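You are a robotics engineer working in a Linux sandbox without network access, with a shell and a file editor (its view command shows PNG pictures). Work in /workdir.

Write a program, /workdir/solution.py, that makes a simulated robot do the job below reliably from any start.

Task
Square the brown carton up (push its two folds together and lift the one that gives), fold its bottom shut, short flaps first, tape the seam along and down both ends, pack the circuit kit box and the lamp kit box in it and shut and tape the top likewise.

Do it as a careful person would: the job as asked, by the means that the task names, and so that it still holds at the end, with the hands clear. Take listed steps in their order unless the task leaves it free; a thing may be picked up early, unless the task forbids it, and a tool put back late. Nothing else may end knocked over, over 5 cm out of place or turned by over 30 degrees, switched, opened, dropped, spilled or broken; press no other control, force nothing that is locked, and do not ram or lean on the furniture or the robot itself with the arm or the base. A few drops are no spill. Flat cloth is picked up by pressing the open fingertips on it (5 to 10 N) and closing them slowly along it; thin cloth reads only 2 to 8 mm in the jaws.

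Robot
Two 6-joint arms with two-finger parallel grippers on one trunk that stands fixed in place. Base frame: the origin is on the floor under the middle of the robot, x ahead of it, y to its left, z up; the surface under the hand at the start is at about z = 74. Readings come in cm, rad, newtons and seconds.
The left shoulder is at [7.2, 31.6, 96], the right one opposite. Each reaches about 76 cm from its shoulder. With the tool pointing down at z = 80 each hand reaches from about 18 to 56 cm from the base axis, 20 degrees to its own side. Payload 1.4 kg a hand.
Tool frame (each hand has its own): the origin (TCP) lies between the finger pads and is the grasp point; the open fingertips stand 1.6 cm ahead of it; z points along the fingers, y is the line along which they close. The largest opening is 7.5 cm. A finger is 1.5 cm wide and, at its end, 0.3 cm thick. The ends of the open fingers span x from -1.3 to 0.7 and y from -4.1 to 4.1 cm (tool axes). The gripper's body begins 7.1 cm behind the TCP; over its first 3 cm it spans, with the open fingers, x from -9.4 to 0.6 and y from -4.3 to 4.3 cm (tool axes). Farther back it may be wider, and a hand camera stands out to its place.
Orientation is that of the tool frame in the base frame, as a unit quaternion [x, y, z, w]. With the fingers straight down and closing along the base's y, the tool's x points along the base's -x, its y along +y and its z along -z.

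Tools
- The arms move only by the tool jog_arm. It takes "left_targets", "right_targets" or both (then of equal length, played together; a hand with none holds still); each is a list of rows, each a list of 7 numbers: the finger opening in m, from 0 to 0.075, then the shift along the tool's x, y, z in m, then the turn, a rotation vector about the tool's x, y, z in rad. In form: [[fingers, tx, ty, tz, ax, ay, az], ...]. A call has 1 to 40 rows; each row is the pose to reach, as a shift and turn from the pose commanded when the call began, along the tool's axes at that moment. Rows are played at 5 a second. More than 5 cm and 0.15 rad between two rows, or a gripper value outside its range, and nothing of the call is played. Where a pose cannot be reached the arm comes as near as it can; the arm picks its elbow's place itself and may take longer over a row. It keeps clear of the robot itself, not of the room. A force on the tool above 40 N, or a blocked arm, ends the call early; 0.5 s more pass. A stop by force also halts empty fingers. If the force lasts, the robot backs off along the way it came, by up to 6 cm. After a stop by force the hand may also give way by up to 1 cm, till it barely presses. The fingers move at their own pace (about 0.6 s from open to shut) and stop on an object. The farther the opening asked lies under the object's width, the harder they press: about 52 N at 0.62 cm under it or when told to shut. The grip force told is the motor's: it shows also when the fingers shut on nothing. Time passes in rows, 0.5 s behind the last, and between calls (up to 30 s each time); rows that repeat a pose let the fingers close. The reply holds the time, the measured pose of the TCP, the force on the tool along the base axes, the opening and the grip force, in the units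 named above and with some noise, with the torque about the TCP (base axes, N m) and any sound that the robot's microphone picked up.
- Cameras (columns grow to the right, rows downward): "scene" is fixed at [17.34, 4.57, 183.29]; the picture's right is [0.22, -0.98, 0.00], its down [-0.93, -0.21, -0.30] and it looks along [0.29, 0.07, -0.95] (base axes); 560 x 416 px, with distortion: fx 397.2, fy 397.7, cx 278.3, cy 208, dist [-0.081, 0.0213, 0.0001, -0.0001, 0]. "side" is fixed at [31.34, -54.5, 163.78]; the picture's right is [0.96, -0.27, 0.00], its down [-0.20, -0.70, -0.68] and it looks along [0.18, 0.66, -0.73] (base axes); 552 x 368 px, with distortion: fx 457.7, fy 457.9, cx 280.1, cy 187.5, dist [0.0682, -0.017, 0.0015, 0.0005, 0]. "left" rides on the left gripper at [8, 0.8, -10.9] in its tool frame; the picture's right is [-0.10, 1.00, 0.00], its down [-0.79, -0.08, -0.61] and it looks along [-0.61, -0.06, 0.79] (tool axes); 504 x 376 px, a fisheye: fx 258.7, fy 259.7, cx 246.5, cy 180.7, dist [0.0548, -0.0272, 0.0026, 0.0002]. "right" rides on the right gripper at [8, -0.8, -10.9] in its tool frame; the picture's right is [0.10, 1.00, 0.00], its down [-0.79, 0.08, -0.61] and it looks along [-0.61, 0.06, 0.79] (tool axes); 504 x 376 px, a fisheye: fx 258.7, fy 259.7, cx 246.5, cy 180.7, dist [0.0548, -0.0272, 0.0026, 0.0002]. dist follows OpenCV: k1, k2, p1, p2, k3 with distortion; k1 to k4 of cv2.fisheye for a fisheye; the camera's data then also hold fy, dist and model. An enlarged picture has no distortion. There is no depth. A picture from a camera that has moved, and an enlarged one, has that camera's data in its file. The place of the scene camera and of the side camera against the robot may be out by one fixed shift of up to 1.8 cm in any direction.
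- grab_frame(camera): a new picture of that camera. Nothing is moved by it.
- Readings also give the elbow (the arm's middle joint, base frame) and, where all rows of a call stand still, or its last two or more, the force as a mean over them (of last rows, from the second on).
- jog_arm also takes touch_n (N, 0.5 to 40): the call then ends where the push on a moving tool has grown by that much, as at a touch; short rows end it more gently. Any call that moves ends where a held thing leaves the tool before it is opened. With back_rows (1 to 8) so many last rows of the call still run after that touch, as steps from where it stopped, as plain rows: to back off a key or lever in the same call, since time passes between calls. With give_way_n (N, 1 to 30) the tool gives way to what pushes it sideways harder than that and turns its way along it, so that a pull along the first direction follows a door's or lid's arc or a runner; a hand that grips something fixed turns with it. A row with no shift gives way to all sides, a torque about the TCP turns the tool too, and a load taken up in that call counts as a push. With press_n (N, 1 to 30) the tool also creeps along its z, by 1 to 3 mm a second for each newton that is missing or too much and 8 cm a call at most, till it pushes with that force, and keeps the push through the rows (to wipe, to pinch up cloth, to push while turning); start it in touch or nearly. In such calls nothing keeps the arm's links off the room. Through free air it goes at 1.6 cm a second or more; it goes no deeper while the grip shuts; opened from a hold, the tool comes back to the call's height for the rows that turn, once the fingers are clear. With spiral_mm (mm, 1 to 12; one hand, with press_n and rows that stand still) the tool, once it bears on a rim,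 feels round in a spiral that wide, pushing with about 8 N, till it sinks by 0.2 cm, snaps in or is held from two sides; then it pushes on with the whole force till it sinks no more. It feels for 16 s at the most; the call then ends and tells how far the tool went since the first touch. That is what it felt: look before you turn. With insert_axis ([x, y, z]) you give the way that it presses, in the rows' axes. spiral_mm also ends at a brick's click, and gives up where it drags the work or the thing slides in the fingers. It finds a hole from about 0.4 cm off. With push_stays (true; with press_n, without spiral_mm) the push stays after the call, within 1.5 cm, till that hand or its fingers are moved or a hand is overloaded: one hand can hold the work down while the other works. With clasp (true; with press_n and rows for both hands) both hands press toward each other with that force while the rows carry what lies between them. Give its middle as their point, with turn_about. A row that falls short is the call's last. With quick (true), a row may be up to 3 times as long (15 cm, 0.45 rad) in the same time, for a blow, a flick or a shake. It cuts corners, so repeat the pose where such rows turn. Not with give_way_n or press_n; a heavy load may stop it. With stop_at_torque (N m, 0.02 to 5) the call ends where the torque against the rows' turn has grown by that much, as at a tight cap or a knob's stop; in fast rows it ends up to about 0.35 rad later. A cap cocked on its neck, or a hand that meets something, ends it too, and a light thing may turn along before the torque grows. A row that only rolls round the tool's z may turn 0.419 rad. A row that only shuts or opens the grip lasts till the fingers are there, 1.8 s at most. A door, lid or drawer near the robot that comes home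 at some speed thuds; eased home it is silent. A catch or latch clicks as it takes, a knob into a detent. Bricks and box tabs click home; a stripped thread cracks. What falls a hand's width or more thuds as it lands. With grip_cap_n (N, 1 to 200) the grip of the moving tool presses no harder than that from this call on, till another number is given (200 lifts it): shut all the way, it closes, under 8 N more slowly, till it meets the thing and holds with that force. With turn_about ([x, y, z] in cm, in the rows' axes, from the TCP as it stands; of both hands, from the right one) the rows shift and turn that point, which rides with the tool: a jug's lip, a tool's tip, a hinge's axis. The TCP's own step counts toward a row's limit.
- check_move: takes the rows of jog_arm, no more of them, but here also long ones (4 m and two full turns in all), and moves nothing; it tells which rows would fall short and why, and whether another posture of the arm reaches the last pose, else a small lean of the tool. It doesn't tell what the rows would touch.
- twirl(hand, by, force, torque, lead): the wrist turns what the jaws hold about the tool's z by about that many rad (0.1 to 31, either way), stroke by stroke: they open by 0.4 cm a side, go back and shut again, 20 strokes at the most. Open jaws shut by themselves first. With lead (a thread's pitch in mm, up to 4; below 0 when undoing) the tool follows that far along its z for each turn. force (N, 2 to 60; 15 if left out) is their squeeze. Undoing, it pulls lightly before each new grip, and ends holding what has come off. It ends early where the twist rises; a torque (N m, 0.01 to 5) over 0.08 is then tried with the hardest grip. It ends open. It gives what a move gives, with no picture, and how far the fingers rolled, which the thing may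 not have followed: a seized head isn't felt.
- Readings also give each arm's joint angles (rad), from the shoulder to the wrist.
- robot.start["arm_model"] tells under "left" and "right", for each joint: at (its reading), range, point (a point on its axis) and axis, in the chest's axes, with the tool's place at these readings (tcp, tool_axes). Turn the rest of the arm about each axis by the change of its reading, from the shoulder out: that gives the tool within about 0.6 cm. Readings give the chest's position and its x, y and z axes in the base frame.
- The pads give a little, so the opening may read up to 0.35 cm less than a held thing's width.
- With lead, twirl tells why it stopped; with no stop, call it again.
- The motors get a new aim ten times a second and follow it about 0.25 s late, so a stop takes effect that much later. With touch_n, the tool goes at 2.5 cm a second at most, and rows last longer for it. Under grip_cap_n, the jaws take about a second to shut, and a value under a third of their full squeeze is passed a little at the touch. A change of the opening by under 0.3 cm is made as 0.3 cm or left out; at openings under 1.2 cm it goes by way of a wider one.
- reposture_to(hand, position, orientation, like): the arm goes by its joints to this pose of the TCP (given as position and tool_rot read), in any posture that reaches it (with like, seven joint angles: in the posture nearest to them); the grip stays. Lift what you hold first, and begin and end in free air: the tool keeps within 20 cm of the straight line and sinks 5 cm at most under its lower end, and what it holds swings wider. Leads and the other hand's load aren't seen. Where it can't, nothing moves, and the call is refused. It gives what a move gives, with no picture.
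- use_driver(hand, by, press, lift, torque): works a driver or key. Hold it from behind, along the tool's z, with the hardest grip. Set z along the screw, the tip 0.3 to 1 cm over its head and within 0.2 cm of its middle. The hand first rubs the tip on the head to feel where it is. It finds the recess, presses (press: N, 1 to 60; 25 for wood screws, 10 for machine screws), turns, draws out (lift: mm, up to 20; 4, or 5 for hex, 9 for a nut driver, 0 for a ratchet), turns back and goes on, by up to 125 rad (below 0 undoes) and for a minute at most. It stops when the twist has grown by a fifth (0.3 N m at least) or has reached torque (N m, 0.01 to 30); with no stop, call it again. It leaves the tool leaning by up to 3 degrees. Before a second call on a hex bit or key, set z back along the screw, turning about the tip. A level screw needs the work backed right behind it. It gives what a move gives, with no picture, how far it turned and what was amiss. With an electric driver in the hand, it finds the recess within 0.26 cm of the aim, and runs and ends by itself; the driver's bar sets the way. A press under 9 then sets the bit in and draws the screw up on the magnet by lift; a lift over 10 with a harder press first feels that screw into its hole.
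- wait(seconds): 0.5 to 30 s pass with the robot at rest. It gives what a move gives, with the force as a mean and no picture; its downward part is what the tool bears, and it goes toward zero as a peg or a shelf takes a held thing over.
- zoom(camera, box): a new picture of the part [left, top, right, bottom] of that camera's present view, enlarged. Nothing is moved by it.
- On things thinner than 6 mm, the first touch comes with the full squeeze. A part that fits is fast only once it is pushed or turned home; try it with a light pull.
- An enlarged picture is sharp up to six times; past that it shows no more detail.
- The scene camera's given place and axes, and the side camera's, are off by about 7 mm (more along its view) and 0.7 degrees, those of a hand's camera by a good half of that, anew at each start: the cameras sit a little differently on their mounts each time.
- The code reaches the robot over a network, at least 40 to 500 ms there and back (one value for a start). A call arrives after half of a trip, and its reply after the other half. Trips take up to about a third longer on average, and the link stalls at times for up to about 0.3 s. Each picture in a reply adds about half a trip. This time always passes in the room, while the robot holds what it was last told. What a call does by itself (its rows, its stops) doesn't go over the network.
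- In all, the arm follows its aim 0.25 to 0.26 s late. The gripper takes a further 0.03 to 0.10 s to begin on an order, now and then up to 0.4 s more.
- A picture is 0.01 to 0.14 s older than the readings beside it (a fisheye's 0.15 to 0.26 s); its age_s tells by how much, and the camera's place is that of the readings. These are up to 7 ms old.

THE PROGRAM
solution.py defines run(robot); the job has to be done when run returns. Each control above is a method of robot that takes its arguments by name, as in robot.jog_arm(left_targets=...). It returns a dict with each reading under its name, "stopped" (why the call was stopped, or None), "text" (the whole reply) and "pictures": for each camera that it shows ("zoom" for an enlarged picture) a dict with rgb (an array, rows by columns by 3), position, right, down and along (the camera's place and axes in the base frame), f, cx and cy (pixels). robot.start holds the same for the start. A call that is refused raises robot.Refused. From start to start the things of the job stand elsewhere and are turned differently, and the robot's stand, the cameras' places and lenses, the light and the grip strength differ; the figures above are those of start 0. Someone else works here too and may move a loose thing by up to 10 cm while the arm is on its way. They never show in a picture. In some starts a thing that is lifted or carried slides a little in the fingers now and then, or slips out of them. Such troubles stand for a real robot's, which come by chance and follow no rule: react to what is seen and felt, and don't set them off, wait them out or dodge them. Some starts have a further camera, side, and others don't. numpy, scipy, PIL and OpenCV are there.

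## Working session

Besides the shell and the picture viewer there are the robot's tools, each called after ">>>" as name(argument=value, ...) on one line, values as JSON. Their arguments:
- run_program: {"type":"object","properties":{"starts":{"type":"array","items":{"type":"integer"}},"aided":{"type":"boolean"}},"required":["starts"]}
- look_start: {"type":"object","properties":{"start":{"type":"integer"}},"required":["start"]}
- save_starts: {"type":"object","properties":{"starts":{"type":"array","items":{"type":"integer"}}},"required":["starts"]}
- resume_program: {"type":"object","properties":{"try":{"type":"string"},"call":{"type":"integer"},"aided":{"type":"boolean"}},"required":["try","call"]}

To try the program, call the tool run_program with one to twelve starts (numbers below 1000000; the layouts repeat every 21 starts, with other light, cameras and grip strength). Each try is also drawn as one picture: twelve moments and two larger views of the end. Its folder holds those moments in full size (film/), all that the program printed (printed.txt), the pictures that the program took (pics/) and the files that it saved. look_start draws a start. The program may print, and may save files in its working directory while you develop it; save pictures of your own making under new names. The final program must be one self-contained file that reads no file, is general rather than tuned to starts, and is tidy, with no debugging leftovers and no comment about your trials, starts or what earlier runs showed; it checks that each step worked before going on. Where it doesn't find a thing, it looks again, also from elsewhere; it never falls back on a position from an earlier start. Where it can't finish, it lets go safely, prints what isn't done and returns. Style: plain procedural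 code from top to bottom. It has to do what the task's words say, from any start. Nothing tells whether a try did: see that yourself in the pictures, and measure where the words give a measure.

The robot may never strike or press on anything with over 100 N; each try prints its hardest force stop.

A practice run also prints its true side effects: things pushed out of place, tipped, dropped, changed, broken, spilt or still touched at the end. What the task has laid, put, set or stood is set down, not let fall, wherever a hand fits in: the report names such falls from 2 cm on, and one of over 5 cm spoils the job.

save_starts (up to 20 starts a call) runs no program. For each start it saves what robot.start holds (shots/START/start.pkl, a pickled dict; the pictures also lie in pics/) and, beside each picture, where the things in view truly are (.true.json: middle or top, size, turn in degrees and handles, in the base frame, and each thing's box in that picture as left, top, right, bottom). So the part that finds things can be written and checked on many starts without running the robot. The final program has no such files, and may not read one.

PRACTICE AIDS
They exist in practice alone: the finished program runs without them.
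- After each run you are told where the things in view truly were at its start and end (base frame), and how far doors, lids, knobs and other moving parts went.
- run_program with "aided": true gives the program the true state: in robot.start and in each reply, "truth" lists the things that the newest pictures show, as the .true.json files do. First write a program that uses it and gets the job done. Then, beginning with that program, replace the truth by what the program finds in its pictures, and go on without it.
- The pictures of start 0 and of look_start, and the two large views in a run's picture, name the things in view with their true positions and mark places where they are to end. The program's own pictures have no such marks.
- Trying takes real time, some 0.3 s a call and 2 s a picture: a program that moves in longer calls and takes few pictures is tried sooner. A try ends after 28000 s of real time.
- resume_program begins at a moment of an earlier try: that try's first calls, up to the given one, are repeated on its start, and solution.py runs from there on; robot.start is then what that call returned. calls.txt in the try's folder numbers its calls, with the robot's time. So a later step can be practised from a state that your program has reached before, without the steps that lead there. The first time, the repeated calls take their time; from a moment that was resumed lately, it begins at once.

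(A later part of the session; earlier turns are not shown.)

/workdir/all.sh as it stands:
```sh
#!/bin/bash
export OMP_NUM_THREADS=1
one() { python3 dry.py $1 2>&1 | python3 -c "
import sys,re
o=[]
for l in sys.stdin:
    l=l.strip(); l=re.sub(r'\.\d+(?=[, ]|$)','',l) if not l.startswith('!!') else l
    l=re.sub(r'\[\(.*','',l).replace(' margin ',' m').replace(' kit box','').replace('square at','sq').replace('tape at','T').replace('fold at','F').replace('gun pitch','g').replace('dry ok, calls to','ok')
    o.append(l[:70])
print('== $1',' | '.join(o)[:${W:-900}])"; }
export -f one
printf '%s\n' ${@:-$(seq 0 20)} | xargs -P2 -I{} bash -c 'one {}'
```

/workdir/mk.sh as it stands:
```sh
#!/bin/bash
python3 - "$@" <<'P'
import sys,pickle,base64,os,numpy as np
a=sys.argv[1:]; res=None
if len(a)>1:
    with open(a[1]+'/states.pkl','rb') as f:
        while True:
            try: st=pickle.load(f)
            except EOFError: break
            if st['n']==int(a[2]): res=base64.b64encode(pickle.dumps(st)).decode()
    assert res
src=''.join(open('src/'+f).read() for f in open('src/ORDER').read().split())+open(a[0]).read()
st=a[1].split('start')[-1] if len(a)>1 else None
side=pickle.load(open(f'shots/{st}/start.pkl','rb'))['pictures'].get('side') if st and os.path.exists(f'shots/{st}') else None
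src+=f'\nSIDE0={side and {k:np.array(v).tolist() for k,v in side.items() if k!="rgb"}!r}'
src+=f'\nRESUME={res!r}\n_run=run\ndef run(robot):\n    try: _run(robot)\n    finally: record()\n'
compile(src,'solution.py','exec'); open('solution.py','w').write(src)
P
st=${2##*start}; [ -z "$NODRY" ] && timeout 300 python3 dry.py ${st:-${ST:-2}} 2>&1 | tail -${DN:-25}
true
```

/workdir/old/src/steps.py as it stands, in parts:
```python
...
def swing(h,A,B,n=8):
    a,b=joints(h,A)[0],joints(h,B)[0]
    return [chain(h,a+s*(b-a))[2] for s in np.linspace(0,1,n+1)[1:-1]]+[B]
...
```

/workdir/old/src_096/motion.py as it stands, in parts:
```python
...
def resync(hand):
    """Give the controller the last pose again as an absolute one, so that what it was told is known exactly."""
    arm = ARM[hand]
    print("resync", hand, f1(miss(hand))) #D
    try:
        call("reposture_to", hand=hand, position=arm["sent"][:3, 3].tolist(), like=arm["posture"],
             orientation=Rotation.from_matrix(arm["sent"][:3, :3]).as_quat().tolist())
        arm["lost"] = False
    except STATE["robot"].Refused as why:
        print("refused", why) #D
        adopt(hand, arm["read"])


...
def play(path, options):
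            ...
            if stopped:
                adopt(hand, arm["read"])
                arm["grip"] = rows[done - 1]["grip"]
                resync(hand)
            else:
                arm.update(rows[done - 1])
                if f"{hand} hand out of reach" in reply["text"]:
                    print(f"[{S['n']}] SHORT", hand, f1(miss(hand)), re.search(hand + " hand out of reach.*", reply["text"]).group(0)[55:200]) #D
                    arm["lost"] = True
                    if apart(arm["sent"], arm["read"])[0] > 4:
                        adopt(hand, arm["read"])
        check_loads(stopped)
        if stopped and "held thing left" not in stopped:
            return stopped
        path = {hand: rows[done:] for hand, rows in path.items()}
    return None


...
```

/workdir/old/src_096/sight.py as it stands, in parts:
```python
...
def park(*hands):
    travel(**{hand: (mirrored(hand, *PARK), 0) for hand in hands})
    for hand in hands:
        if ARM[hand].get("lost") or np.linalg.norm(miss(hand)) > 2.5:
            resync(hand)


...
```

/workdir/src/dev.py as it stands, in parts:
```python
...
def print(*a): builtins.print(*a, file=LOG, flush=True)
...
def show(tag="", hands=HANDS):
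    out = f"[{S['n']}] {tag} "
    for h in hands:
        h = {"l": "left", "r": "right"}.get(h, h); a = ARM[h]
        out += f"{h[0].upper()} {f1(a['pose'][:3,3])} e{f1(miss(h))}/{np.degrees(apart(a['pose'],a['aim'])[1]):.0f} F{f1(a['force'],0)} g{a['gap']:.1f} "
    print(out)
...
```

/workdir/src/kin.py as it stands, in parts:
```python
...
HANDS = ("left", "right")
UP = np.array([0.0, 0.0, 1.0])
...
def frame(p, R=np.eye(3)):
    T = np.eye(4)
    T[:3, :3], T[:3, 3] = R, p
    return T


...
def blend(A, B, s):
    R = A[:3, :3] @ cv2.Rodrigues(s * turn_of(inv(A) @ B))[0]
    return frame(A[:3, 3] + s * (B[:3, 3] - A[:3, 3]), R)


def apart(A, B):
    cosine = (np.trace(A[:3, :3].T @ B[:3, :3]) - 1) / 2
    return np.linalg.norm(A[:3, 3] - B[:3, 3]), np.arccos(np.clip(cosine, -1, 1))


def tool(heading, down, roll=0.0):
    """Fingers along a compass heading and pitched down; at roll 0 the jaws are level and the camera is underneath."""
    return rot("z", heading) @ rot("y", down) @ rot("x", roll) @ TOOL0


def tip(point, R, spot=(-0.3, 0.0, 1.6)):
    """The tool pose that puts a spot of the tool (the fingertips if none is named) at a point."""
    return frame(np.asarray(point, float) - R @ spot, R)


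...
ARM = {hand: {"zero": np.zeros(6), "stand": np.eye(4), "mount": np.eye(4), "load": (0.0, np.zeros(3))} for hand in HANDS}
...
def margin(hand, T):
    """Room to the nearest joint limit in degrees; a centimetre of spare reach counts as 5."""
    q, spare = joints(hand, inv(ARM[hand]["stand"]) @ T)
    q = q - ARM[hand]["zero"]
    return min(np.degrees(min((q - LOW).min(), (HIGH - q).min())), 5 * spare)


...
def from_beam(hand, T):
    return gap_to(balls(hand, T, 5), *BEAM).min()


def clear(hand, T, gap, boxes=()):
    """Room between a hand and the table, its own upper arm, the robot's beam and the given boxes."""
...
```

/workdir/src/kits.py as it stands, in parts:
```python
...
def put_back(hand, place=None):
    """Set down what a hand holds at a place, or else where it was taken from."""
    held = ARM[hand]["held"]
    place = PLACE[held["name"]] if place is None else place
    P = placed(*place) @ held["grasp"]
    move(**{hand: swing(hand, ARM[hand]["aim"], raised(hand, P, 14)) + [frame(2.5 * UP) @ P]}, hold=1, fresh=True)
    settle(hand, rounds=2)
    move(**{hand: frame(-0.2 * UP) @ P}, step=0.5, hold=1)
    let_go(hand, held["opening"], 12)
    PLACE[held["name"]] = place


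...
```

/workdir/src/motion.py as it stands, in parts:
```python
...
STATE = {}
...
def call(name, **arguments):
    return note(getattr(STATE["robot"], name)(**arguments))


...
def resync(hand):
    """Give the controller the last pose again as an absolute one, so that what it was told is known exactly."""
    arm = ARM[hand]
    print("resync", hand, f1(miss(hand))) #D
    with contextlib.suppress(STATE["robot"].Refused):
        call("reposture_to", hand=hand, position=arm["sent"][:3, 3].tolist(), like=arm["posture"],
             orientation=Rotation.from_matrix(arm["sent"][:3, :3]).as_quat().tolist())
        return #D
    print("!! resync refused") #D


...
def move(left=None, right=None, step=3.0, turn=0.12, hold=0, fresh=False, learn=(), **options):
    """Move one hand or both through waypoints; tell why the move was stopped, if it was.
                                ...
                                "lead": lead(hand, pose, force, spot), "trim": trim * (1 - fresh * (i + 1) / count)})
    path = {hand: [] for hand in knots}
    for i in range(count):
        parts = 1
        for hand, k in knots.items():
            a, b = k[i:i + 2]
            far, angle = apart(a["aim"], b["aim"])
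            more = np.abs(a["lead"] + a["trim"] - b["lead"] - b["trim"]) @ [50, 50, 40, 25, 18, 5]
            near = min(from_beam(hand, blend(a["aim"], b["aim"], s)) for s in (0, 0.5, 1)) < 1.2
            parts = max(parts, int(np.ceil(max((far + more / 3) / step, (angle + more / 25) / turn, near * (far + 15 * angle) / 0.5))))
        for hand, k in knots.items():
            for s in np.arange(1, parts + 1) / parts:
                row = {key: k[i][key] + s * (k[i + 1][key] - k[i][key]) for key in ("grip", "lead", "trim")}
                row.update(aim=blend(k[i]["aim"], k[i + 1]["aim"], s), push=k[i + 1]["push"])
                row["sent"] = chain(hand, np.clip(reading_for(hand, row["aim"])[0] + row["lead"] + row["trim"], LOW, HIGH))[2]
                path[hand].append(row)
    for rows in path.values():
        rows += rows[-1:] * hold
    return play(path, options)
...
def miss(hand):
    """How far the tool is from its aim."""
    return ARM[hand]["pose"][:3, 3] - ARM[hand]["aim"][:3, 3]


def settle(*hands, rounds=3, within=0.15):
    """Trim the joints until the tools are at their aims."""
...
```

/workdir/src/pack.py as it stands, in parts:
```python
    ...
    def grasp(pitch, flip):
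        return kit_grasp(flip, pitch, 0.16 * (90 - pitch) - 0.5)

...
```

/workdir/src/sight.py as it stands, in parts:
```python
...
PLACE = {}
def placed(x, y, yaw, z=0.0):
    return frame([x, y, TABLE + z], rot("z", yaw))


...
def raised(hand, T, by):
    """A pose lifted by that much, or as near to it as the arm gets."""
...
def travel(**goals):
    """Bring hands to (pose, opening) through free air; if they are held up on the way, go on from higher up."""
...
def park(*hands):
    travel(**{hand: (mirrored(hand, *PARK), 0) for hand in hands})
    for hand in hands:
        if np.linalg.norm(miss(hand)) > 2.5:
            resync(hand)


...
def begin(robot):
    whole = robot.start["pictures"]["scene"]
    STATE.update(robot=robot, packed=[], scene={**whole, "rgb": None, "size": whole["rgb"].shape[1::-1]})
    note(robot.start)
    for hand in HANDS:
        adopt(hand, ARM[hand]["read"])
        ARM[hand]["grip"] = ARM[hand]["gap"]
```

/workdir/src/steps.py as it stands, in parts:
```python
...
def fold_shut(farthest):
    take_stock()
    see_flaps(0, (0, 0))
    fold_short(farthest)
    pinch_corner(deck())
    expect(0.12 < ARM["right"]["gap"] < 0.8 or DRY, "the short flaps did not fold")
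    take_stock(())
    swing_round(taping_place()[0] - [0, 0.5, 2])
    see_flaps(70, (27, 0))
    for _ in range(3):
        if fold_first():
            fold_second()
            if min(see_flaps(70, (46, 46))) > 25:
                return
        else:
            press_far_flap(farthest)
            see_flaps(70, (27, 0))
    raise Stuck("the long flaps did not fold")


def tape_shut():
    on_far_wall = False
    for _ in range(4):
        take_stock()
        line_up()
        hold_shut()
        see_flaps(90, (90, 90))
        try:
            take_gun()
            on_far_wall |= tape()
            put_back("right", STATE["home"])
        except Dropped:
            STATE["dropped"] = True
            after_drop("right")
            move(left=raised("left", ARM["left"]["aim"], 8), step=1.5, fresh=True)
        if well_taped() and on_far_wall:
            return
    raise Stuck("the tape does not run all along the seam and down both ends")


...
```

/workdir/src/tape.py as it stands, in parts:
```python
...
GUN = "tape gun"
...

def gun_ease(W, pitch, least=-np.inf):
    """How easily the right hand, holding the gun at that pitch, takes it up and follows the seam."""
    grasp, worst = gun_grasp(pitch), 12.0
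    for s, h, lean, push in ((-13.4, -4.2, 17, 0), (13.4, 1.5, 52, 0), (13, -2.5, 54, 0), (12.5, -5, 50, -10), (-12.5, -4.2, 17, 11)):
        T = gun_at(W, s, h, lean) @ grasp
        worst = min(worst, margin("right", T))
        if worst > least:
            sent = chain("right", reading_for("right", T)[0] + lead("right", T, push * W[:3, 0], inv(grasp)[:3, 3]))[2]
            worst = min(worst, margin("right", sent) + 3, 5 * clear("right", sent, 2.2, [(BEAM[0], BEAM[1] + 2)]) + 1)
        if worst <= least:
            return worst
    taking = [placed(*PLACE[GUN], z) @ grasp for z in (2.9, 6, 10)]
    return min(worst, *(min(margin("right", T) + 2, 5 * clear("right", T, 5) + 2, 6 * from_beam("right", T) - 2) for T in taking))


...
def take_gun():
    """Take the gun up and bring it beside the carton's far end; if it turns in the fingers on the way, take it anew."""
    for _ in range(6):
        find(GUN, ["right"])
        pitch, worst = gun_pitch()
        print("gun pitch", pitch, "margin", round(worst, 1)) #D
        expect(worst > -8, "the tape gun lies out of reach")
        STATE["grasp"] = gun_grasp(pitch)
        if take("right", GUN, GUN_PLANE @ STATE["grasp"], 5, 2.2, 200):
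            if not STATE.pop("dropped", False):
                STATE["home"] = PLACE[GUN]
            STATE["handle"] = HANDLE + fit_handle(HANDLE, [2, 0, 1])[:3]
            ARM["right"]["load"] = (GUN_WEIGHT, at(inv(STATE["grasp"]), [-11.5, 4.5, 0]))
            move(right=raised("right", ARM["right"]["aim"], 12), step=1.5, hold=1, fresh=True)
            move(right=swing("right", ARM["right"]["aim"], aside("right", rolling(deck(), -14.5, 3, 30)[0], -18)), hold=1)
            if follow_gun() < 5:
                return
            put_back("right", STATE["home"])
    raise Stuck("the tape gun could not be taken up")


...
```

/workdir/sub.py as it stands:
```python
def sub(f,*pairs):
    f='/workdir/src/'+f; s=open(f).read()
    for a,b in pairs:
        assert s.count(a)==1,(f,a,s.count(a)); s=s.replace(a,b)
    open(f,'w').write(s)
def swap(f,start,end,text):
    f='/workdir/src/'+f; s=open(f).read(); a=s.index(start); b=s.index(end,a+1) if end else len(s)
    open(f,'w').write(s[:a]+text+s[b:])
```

>>> run_program(starts=[2], aided=true)

```text
start 2: the program ran to its end; ended at 86 s after 28 calls; force stops 4, the hardest at 128 N; side effects: none; picture: runs/101_start2/film.png
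truly, at the start (base frame, cm): brown carton middle [48.0, 4.7, 74.2], turned -104.0 degrees; circuit kit box middle [49.1, 32.3, 77.2], turned 18.0 degrees; brown carton inside top [43.6, 5.8, 81.8], turned -104.0 degrees; lamp kit box middle [45.8, 46.6, 77.2], turned -130.0 degrees; red tape gun middle [54.0, -29.7, 76.9], turned 16.0 degrees; brown carton right bottom flap middle [35.2, -11.1, 74.4], turned to -0.0 degrees (shut 90.0, open 0.0); brown carton right wall middle [43.4, -13.2, 74.4], turned to 2.0 degrees (shut 90.0, open 0.0); brown carton back bottom flap middle [35.7, -7.6, 75.1], turned to 0.0 degrees (shut 90.0, open 0.0); brown carton back wall middle [44.3, -9.8, 75.1], turned to 178.0 degrees (shut 90.0, open 0.0); brown carton back top flap middle [52.9, -12.0, 75.1], turned to 0.0 degrees (shut 90.0, open 0.0); scrap tray middle [56.5, -63.0, 75.5], turned -90.0 degrees
truly, at the end (base frame, cm): brown carton middle [48.0, 4.7, 74.2], turned -104.0 degrees; circuit kit box middle [49.1, 32.3, 77.2], turned 18.0 degrees; brown carton inside top [43.6, 5.8, 81.8], turned -104.0 degrees; lamp kit box middle [45.8, 46.6, 77.2], turned -130.0 degrees; scrap tray middle [56.5, -63.0, 75.5], turned -90.0 degrees; red tape gun middle [54.0, -29.7, 76.9], turned 16.0 degrees
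truly, parts that move: brown carton right bottom flap turns from 90 (shut) to 0 (open) degrees: -0 at the start, -0 to -0 on the way, -0 at the end; brown carton right wall turns from 90 (shut) to 0 (open) degrees: 2 at the start, 2 to 2 on the way, 2 at the end; brown carton back bottom flap turns from 90 (shut) to 0 (open) degrees: 0 at the start, 0 to 0 on the way, 0 at the end; brown carton back wall turns from 90 (shut) to 0 (open) degrees: 178 at the start, 178 to 178 on the way, 178 at the end; brown carton back top flap turns from 90 (shut) to 0 (open) degrees: 0 at the start, 0 to 0 on the way, 0 at the end; brown carton left bottom flap turns from 90 (shut) to 0 (open) degrees: 0 at the start, 0 to 0 on the way, 0 at the end; brown carton front bottom flap turns from 90 (shut) to 0 (open) degrees: 0 at the start, 0 to 0 on the way, 0 at the end; brown carton left wall turns from 90 (shut) to 0 (open) degrees: 2 at the start, 2 to 2 on the way, 2 at the end
```

```bash
cd /workdir && cut -c1-230 runs/101_start2/log.txt; cat runs/101_start2/calls.txt | tr '\n' ';'
```

```text
[2] STOP stopped in row 14 (left hand): the force on the tool passed its limit at 128 N (the readings are from after the stop) (hand on the robot's body); the 
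resync left 0.0,0.0,0.0
!! resync refused
!! [3] left margin 8.7 clear -0.1 [-19.  21. 166. -53.  -0.   0.]
[4] SHORT left 1 of 20 n: row 1 (row 1: the arm would meet the robot's body; short by 0.4 cm and 0.0 rad)
resync left 0.0,-0.0,0.3
!! resync refused
!! [6] left margin 8.7 clear -0.1 [-19.  22. 166. -52.  -0.   0.]
[7] SHORT left 1 of 23 n: row 1 (row 1: the arm would meet the robot's body; short by 0.6 cm and 0.0 rad)
resync left 0.1,-0.0,0.3
!! resync refused
[9] pressed L 30.7,21.3,82.5 e0.1,-0.0,0.3/0 F0,-1,-1 g0.0 
resync left 0.1,-0.0,0.3
!! resync refused
[10] resynced L 30.7,21.3,82.5 e0.1,-0.0,0.3/0 F0,-1,-1 g0.0 
20.3
[11] later L 30.7,21.3,82.5 e0.1,-0.0,0.3/0 F0,1,-1 g0.0 
!! [11] left margin 10.9 clear -0.0 [-19.  -2. 163. -27.  -0.   0.]
[12] STOP stopped in row 6 (left hand): the force on the tool passed its limit at 77 N (the readings are from after the stop) (hand on the robot's body); the co
resync left 0.0,0.0,0.0
!! resync refused
[13] up L 30.5,21.3,82.1 e0.0,0.0,0.0/0 F2,0,2 g0.0 
!! [13] left margin -102.4 clear 0.2 [ -5.  84.  14.  38. -11.  11.]
!! [13] right margin -5.6 clear 11.7 [-41.   3.  79.  93.   3. -41.]
None
[17] far L 70.2,22.5,77.0 e-22.5,2.1,-5.9/7 F4,-1,-2 g0.0 R 25.6,-49.7,106.9 e1.6,-1.7,-0.1/5 F-3,3,-4 g0.0 
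!! [17] left margin -87.5 clear 1.5 [ -5.  84.  14.  38. -11.  11.]
!! [17] right margin -4.6 clear 11.6 [-41.   3.  81.  92.   3. -41.]
[18] STOP stopped in row 21 (left hand): the force on the tool passed its limit at 40 N (the readings are from after the stop) (hand on the robot's body); the c
resync left 0.0,0.0,0.0
resync right 0.0,0.0,0.0
stopped in row 21 (left hand): the force on the tool passed its limit at 40 N (the readings are from after the stop) (hand on the robot's body); the commanded pose is now the measured one
[20] back L 43.4,18.8,91.2 e-0.1,0.1,-0.1/0 F-1,-1,-2 g0.0 R 23.7,-48.0,99.4 e0.0,-0.0,-0.0/0 F-3,2,-1 g0.0 
!! [20] left margin -2.2 clear -6.2 [-59. -65. 176.  30.  27. -30.]
!! [20] right margin -7.5 clear 11.6 [-41.   4.  78.  95.   3. -40.]
[21] SHORT left 34 of 68 n: row 34 (row 34: the arm would meet the robot's body; short by 0.6 cm and 0.0 rad)
resync left 0.4,-0.1,0.3
!! resync refused
resync right 0.1,-0.0,-0.1
out of reach
[24] body L 31.0,19.5,87.2 e0.2,-0.1,-0.0/1 F2,1,-2 g5.0 R 26.1,-50.1,107.4 e2.4,-2.1,-0.1/7 F-3,3,-4 g0.0 
!! [24] left margin 5.7 clear -0.3 [-26. -28. 169. -16.   6.  -0.]
!! [24] right margin -6.3 clear 11.7 [-41.   3.  79.  94.   3. -40.]
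[25] STOP stopped in row 11 (left hand): the force on the tool passed its limit at 48 N (the readings are from after the stop) (hand on the robot's body); the c
resync left 0.0,0.0,0.0
resync right 0.0,0.0,0.0
stopped in row 11 (left hand): the force on the tool passed its limit at 48 N (the readings are from after the stop) (hand on the robot's body); the commanded pose is now the measured one
[27] back L 30.9,19.9,84.3 e-0.0,-0.0,0.0/0 F-1,1,4 g5.0 R 23.6,-47.9,103.0 e0.0,0.0,-0.0/0 F-0,0,-0 g0.0 
!! [27] left margin 11.1 clear -0.2 [-23. -19. 163. -11.   1.  -1.]
[28] parked L 23.9,48.2,99.0 e-0.1,0.2,0.0/1 F-3,-3,-2 g0.0 R 23.8,-48.0,99.0 e-0.2,-0.0,0.0/1 F4,-4,2 g0.0 
1 2.9 s jog_arm;2 6.7 s jog_arm;3 7.8 s jog_arm;4 12.4 s jog_arm;5 13.3 s jog_arm;6 18.5 s jog_arm;7 20.3 s wait;8 22.6 s jog_arm;9 31.8 s jog_arm;10 40.5 s jog_arm;11 49.2 s jog_arm;12 51.8 s jog_arm;13 56.7 s jog_arm;14 57.6 s reposture_to;15 58.4 s reposture_to;16 66.5 s jog_arm;17 67.5 s reposture_to;18 75.0 s jog_arm;19 77.9 s jog_arm;20 78.7 s reposture_to;21 79.6 s reposture_to;22 86.2 s jog_arm;
```

```bash
cd /workdir && cat > /tmp/e.py <<'E'
exec(open('/workdir/sub.py').read())
sub('motion.py',('''    with contextlib.suppress(STATE["robot"].Refused):
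''','''    arm["lost"] = True
    with contextlib.suppress(STATE["robot"].Refused):
'''),('''        return #D
    print("!! resync refused") #D
''','''        arm["lost"] = False
    if arm["lost"]: print("!! resync refused") #D
'''),('''            near = min(from_beam(hand, blend(a["aim"], b["aim"], s)) for s in (0, 0.5, 1)) < 1.2
            parts = max(parts, int(np.ceil(max((far + more / 3) / step, (angle + more / 25) / turn, near * (far + 15 * angle) / 0.5))))
''','''            safe = max(0.5, 1.2 * min(from_beam(hand, blend(a["aim"], b["aim"], s)) for s in (0, 0.5, 1)) - 1)
            parts = max(parts, int(np.ceil(max((far + more / 3) / step, (angle + more / 25) / turn, (far + 6 * angle) / safe))))
'''))
sub('sight.py',('''        if np.linalg.norm(miss(hand)) > 2.5:''','''        if ARM[hand].get("lost") or np.linalg.norm(miss(hand)) > 2.5:'''))
E
python3 /tmp/e.py; cat > e101.py <<'E'
def run(robot):
    begin(robot)
    park(*HANDS)
    PLACE.clear()
    T = lambda h: tip([48, 18, 75 + h], tool(-20, 45))
    travel(left=(T(6), 0)); move(left=T(1.5), step=0.5, hold=1)
    move(left=(T(0), 0, -30 * UP), step=0.5, hold=2); show("pressed", "l")
    resync("left"); show("resynced", "l"); print(call("wait", seconds=1)["t"]); show("later", "l")
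    resync("left"); show("resynced", "l")
    move(left=T(6), step=1, hold=1); show("up", "l")
    park(*HANDS); show("parked")
E
NODRY=1 ./mk.sh e101.py
```

```text
(no output)
```

>>> run_program(starts=[2], aided=true)

```text
start 2: the program ran to its end; ended at 24 s after 9 calls; force stops 0; side effects: none; picture: runs/102_start2/film.png
truly, at the start (base frame, cm): brown carton middle [48.0, 4.7, 74.2], turned -104.0 degrees; circuit kit box middle [49.1, 32.3, 77.2], turned 18.0 degrees; brown carton inside top [43.6, 5.8, 81.8], turned -104.0 degrees; lamp kit box middle [45.8, 46.6, 77.2], turned -130.0 degrees; red tape gun middle [54.0, -29.7, 76.9], turned 16.0 degrees; brown carton right bottom flap middle [35.2, -11.1, 74.4], turned to -0.0 degrees (shut 90.0, open 0.0); brown carton right wall middle [43.4, -13.2, 74.4], turned to 2.0 degrees (shut 90.0, open 0.0); brown carton back bottom flap middle [35.7, -7.6, 75.1], turned to 0.0 degrees (shut 90.0, open 0.0); brown carton back wall middle [44.3, -9.8, 75.1], turned to 178.0 degrees (shut 90.0, open 0.0); brown carton back top flap middle [52.9, -12.0, 75.1], turned to 0.0 degrees (shut 90.0, open 0.0); scrap tray middle [56.5, -63.0, 75.5], turned -90.0 degrees
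truly, at the end (base frame, cm): brown carton middle [48.0, 4.7, 74.2], turned -104.0 degrees; circuit kit box middle [42.1, 32.7, 77.2], turned 17.0 degrees; brown carton inside top [43.6, 5.8, 81.8], turned -104.0 degrees; lamp kit box middle [45.8, 46.6, 77.2], turned -130.0 degrees; scrap tray middle [56.5, -63.0, 75.5], turned -90.0 degrees; red tape gun middle [54.0, -29.7, 76.9], turned 16.0 degrees
truly, parts that move: brown carton right bottom flap turns from 90 (shut) to 0 (open) degrees: -0 at the start, -0 to -0 on the way, -0 at the end; brown carton right wall turns from 90 (shut) to 0 (open) degrees: 2 at the start, 2 to 2 on the way, 2 at the end; brown carton back bottom flap turns from 90 (shut) to 0 (open) degrees: 0 at the start, 0 to 0 on the way, 0 at the end; brown carton back wall turns from 90 (shut) to 0 (open) degrees: 178 at the start, 178 to 178 on the way, 178 at the end; brown carton back top flap turns from 90 (shut) to 0 (open) degrees: 0 at the start, 0 to 0 on the way, 0 at the end; brown carton left bottom flap turns from 90 (shut) to 0 (open) degrees: 0 at the start, 0 to 0 on the way, 0 at the end; brown carton left wall turns from 90 (shut) to 0 (open) degrees: 2 at the start, 2 to 2 on the way, 2 at the end; brown carton front bottom flap turns from 90 (shut) to 0 (open) degrees: 0 at the start, 0 to 0 on the way, 0 at the end
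```

```bash
cd /workdir && cut -c1-230 runs/102_start2/log.txt; cat runs/102_start2/calls.txt | tr '\n' ';'
```

```text
[2] ** circuit kit box moved -7.0,0.4,0.0 tilt 0
[4] pressed L 42.8,19.6,73.4 e-3.9,1.1,-2.6/10 F-16,6,37 g0.0 
resync left -3.9,1.1,-2.6
[5] resynced L 42.8,19.6,73.4 e-3.9,1.2,-2.6/10 F-9,3,29 g0.0 
15.6
[6] later L 42.8,19.6,73.4 e-3.9,1.2,-2.6/10 F-10,4,30 g0.0 
resync left -3.9,1.2,-2.6
[7] resynced L 42.8,19.6,73.4 e-3.9,1.2,-2.6/10 F-10,3,29 g0.0 
[8] up L 46.7,18.4,81.9 e-0.1,-0.0,-0.1/0 F-0,1,-4 g0.0 
[9] parked L 24.1,47.9,98.7 e0.1,-0.1,-0.3/0 F-0,0,-3 g0.0 R 23.9,-48.1,99.0 e-0.1,-0.1,-0.0/1 F1,-1,0 g0.0 
1 2.9 s jog_arm;2 7.4 s jog_arm;3 10.0 s jog_arm;4 13.1 s jog_arm;5 14.0 s reposture_to;6 15.6 s wait;7 16.5 s reposture_to;8 19.4 s jog_arm;9 23.9 s jog_arm;
```

```bash
cd /workdir && cat > /tmp/e.py <<'E'
exec(open('/workdir/sub.py').read())
sub('kits.py',('''    move(**{hand: swing(hand, ARM[hand]["aim"], raised(hand, P, 14)) + [frame(2.5 * UP) @ P]}, hold=1, fresh=True)
    settle(hand, rounds=2)
    move(**{hand: frame(-0.2 * UP) @ P}, step=0.5, hold=1)
''','''    for _ in range(3):
        move(**{hand: swing(hand, ARM[hand]["aim"], raised(hand, P, 14)) + [frame(2.5 * UP) @ P]}, hold=1, fresh=True)
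        settle(hand, rounds=2)
        move(**{hand: frame(-0.2 * UP) @ P}, step=0.5, hold=1)
        if apart(ARM[hand]["pose"], P)[0] < 2:
            break
        resync(hand)
'''))
sub('tape.py',('''    taking = [placed(*PLACE[GUN], z) @ grasp for z in (2.9, 6, 10)]
    return min(worst, *(min(margin("right", T) + 2, 5 * clear("right", T, 5) + 2, 6 * from_beam("right", T) - 2) for T in taking))
''','''    return min(worst, taking_ease(grasp))
'''),('''def gun_ease(W, pitch''','''def taking_ease(grasp):
    """How easily the right hand takes the gun up and puts it back with a grasp."""
    poses = [placed(*place, z) @ grasp for place in (PLACE[GUN], STATE.get("home", PLACE[GUN])) for z in (2.9, 6, 10)]
    return min(min(margin("right", T) + 2, 5 * clear("right", T, 5) + 2, 6 * from_beam("right", T) - 2) for T in poses)


def gun_ease(W, pitch'''),
('''            if not STATE.pop("dropped", False):
                STATE["home"] = PLACE[GUN]
''','''            STATE.setdefault("home", PLACE[GUN])
'''))
sub('steps.py',('''            STATE["dropped"] = True
''',''))
E
python3 /tmp/e.py; grep -E "gun|DROP|Stopped" runs/096_start8/log.txt | cut -c1-160 | head -20
```

```text
gun pitch 54 margin 10.5
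  confirm tape gun 0.03,0.07,0.19 None
[169] ** tape gun slid in hand -24.6,-7.1,27.1 tilt 0
DROPPED 170 48.9,-6.2,114.0
[185] find tape gun took 3 calls 67.4,-26.9,-6.6 -> 50.0,7.5,-168.8
gun pitch 75 margin -114.4
  confirm tape gun -0.01,0.07,-0.14 -0.11,-0.89,1.18
gun pitch 75 margin -114.4
  confirm tape gun 0.00,-0.00,0.03 -0.23,-0.83,0.82
gun pitch 75 margin -114.4
  confirm tape gun -0.00,0.01,0.00 -0.05,-0.87,0.96
gun pitch 75 margin -114.4
  confirm tape gun -0.00,-0.00,0.02 -0.14,-1.05,1.06
gun pitch 75 margin -114.4
  confirm tape gun 0.02,0.03,-0.06 -0.12,-0.96,0.98
gun pitch 75 margin -114.4
  confirm tape gun -0.00,-0.01,0.03 -0.09,-0.81,0.83
Stopped: the tape gun could not be taken up. Not done: tape the bottom, pack the kit boxes, fold the top shut, tape the top.
```

```bash
cd /workdir && DN=6 ./mk.sh none.py && W=300 ./all.sh 14 9
```

```text
pack lamp kit box left 78 margin 12 [('l', 88, 5), ('l', 78, 12), ('l', 68, 12), ('r', 88, 12), ('r', 78, 12), ('r', 68, 12)]
carry 10 margin 12
fold at 38.0,-6.0,-95.0 margin 12.0
tape at 41.6,-7.7,-164.0,48.0 margin 6.1
gun pitch 51 margin 4.3
dry ok, calls to 264
== 9 sq 42,-8,-90 -> 42,8,-100 m12 | shift lamp left 42,35,-128 -> 39,45,-130 m18 h 2 p 85 skew 0 | shift circuit right 49,18,165 -> 66,-6,251 m16 h 2 p 35 skew 20 | drag ((-14, -3, 0), (14, 3, 0)) m12 | !! [47] right m-5.1 clear 10.7 [ 55.  74.  14.  67. -16.  64.] | !! [48] right m-2.3 clear 11.1 [ 54.
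== 14 sq 49,-23,-114 -> 48,-18,-114 m10 | shift circuit left 65,0,-42 -> 66,12,-66 m7 h 2 p 45 skew 0 | drag ((-14, 3, 0), (8, -3, 0)) m12 | F 49,-10,-105 m12 | T 43,-16,-184,72 m9 | g 66 m8 | F 38,-10,-125 m2 | slide (-1, 60) m12 | pack circuit right 68 m-100  | shift circuit left 66,12,-66 -> 51,-6,-88 
```

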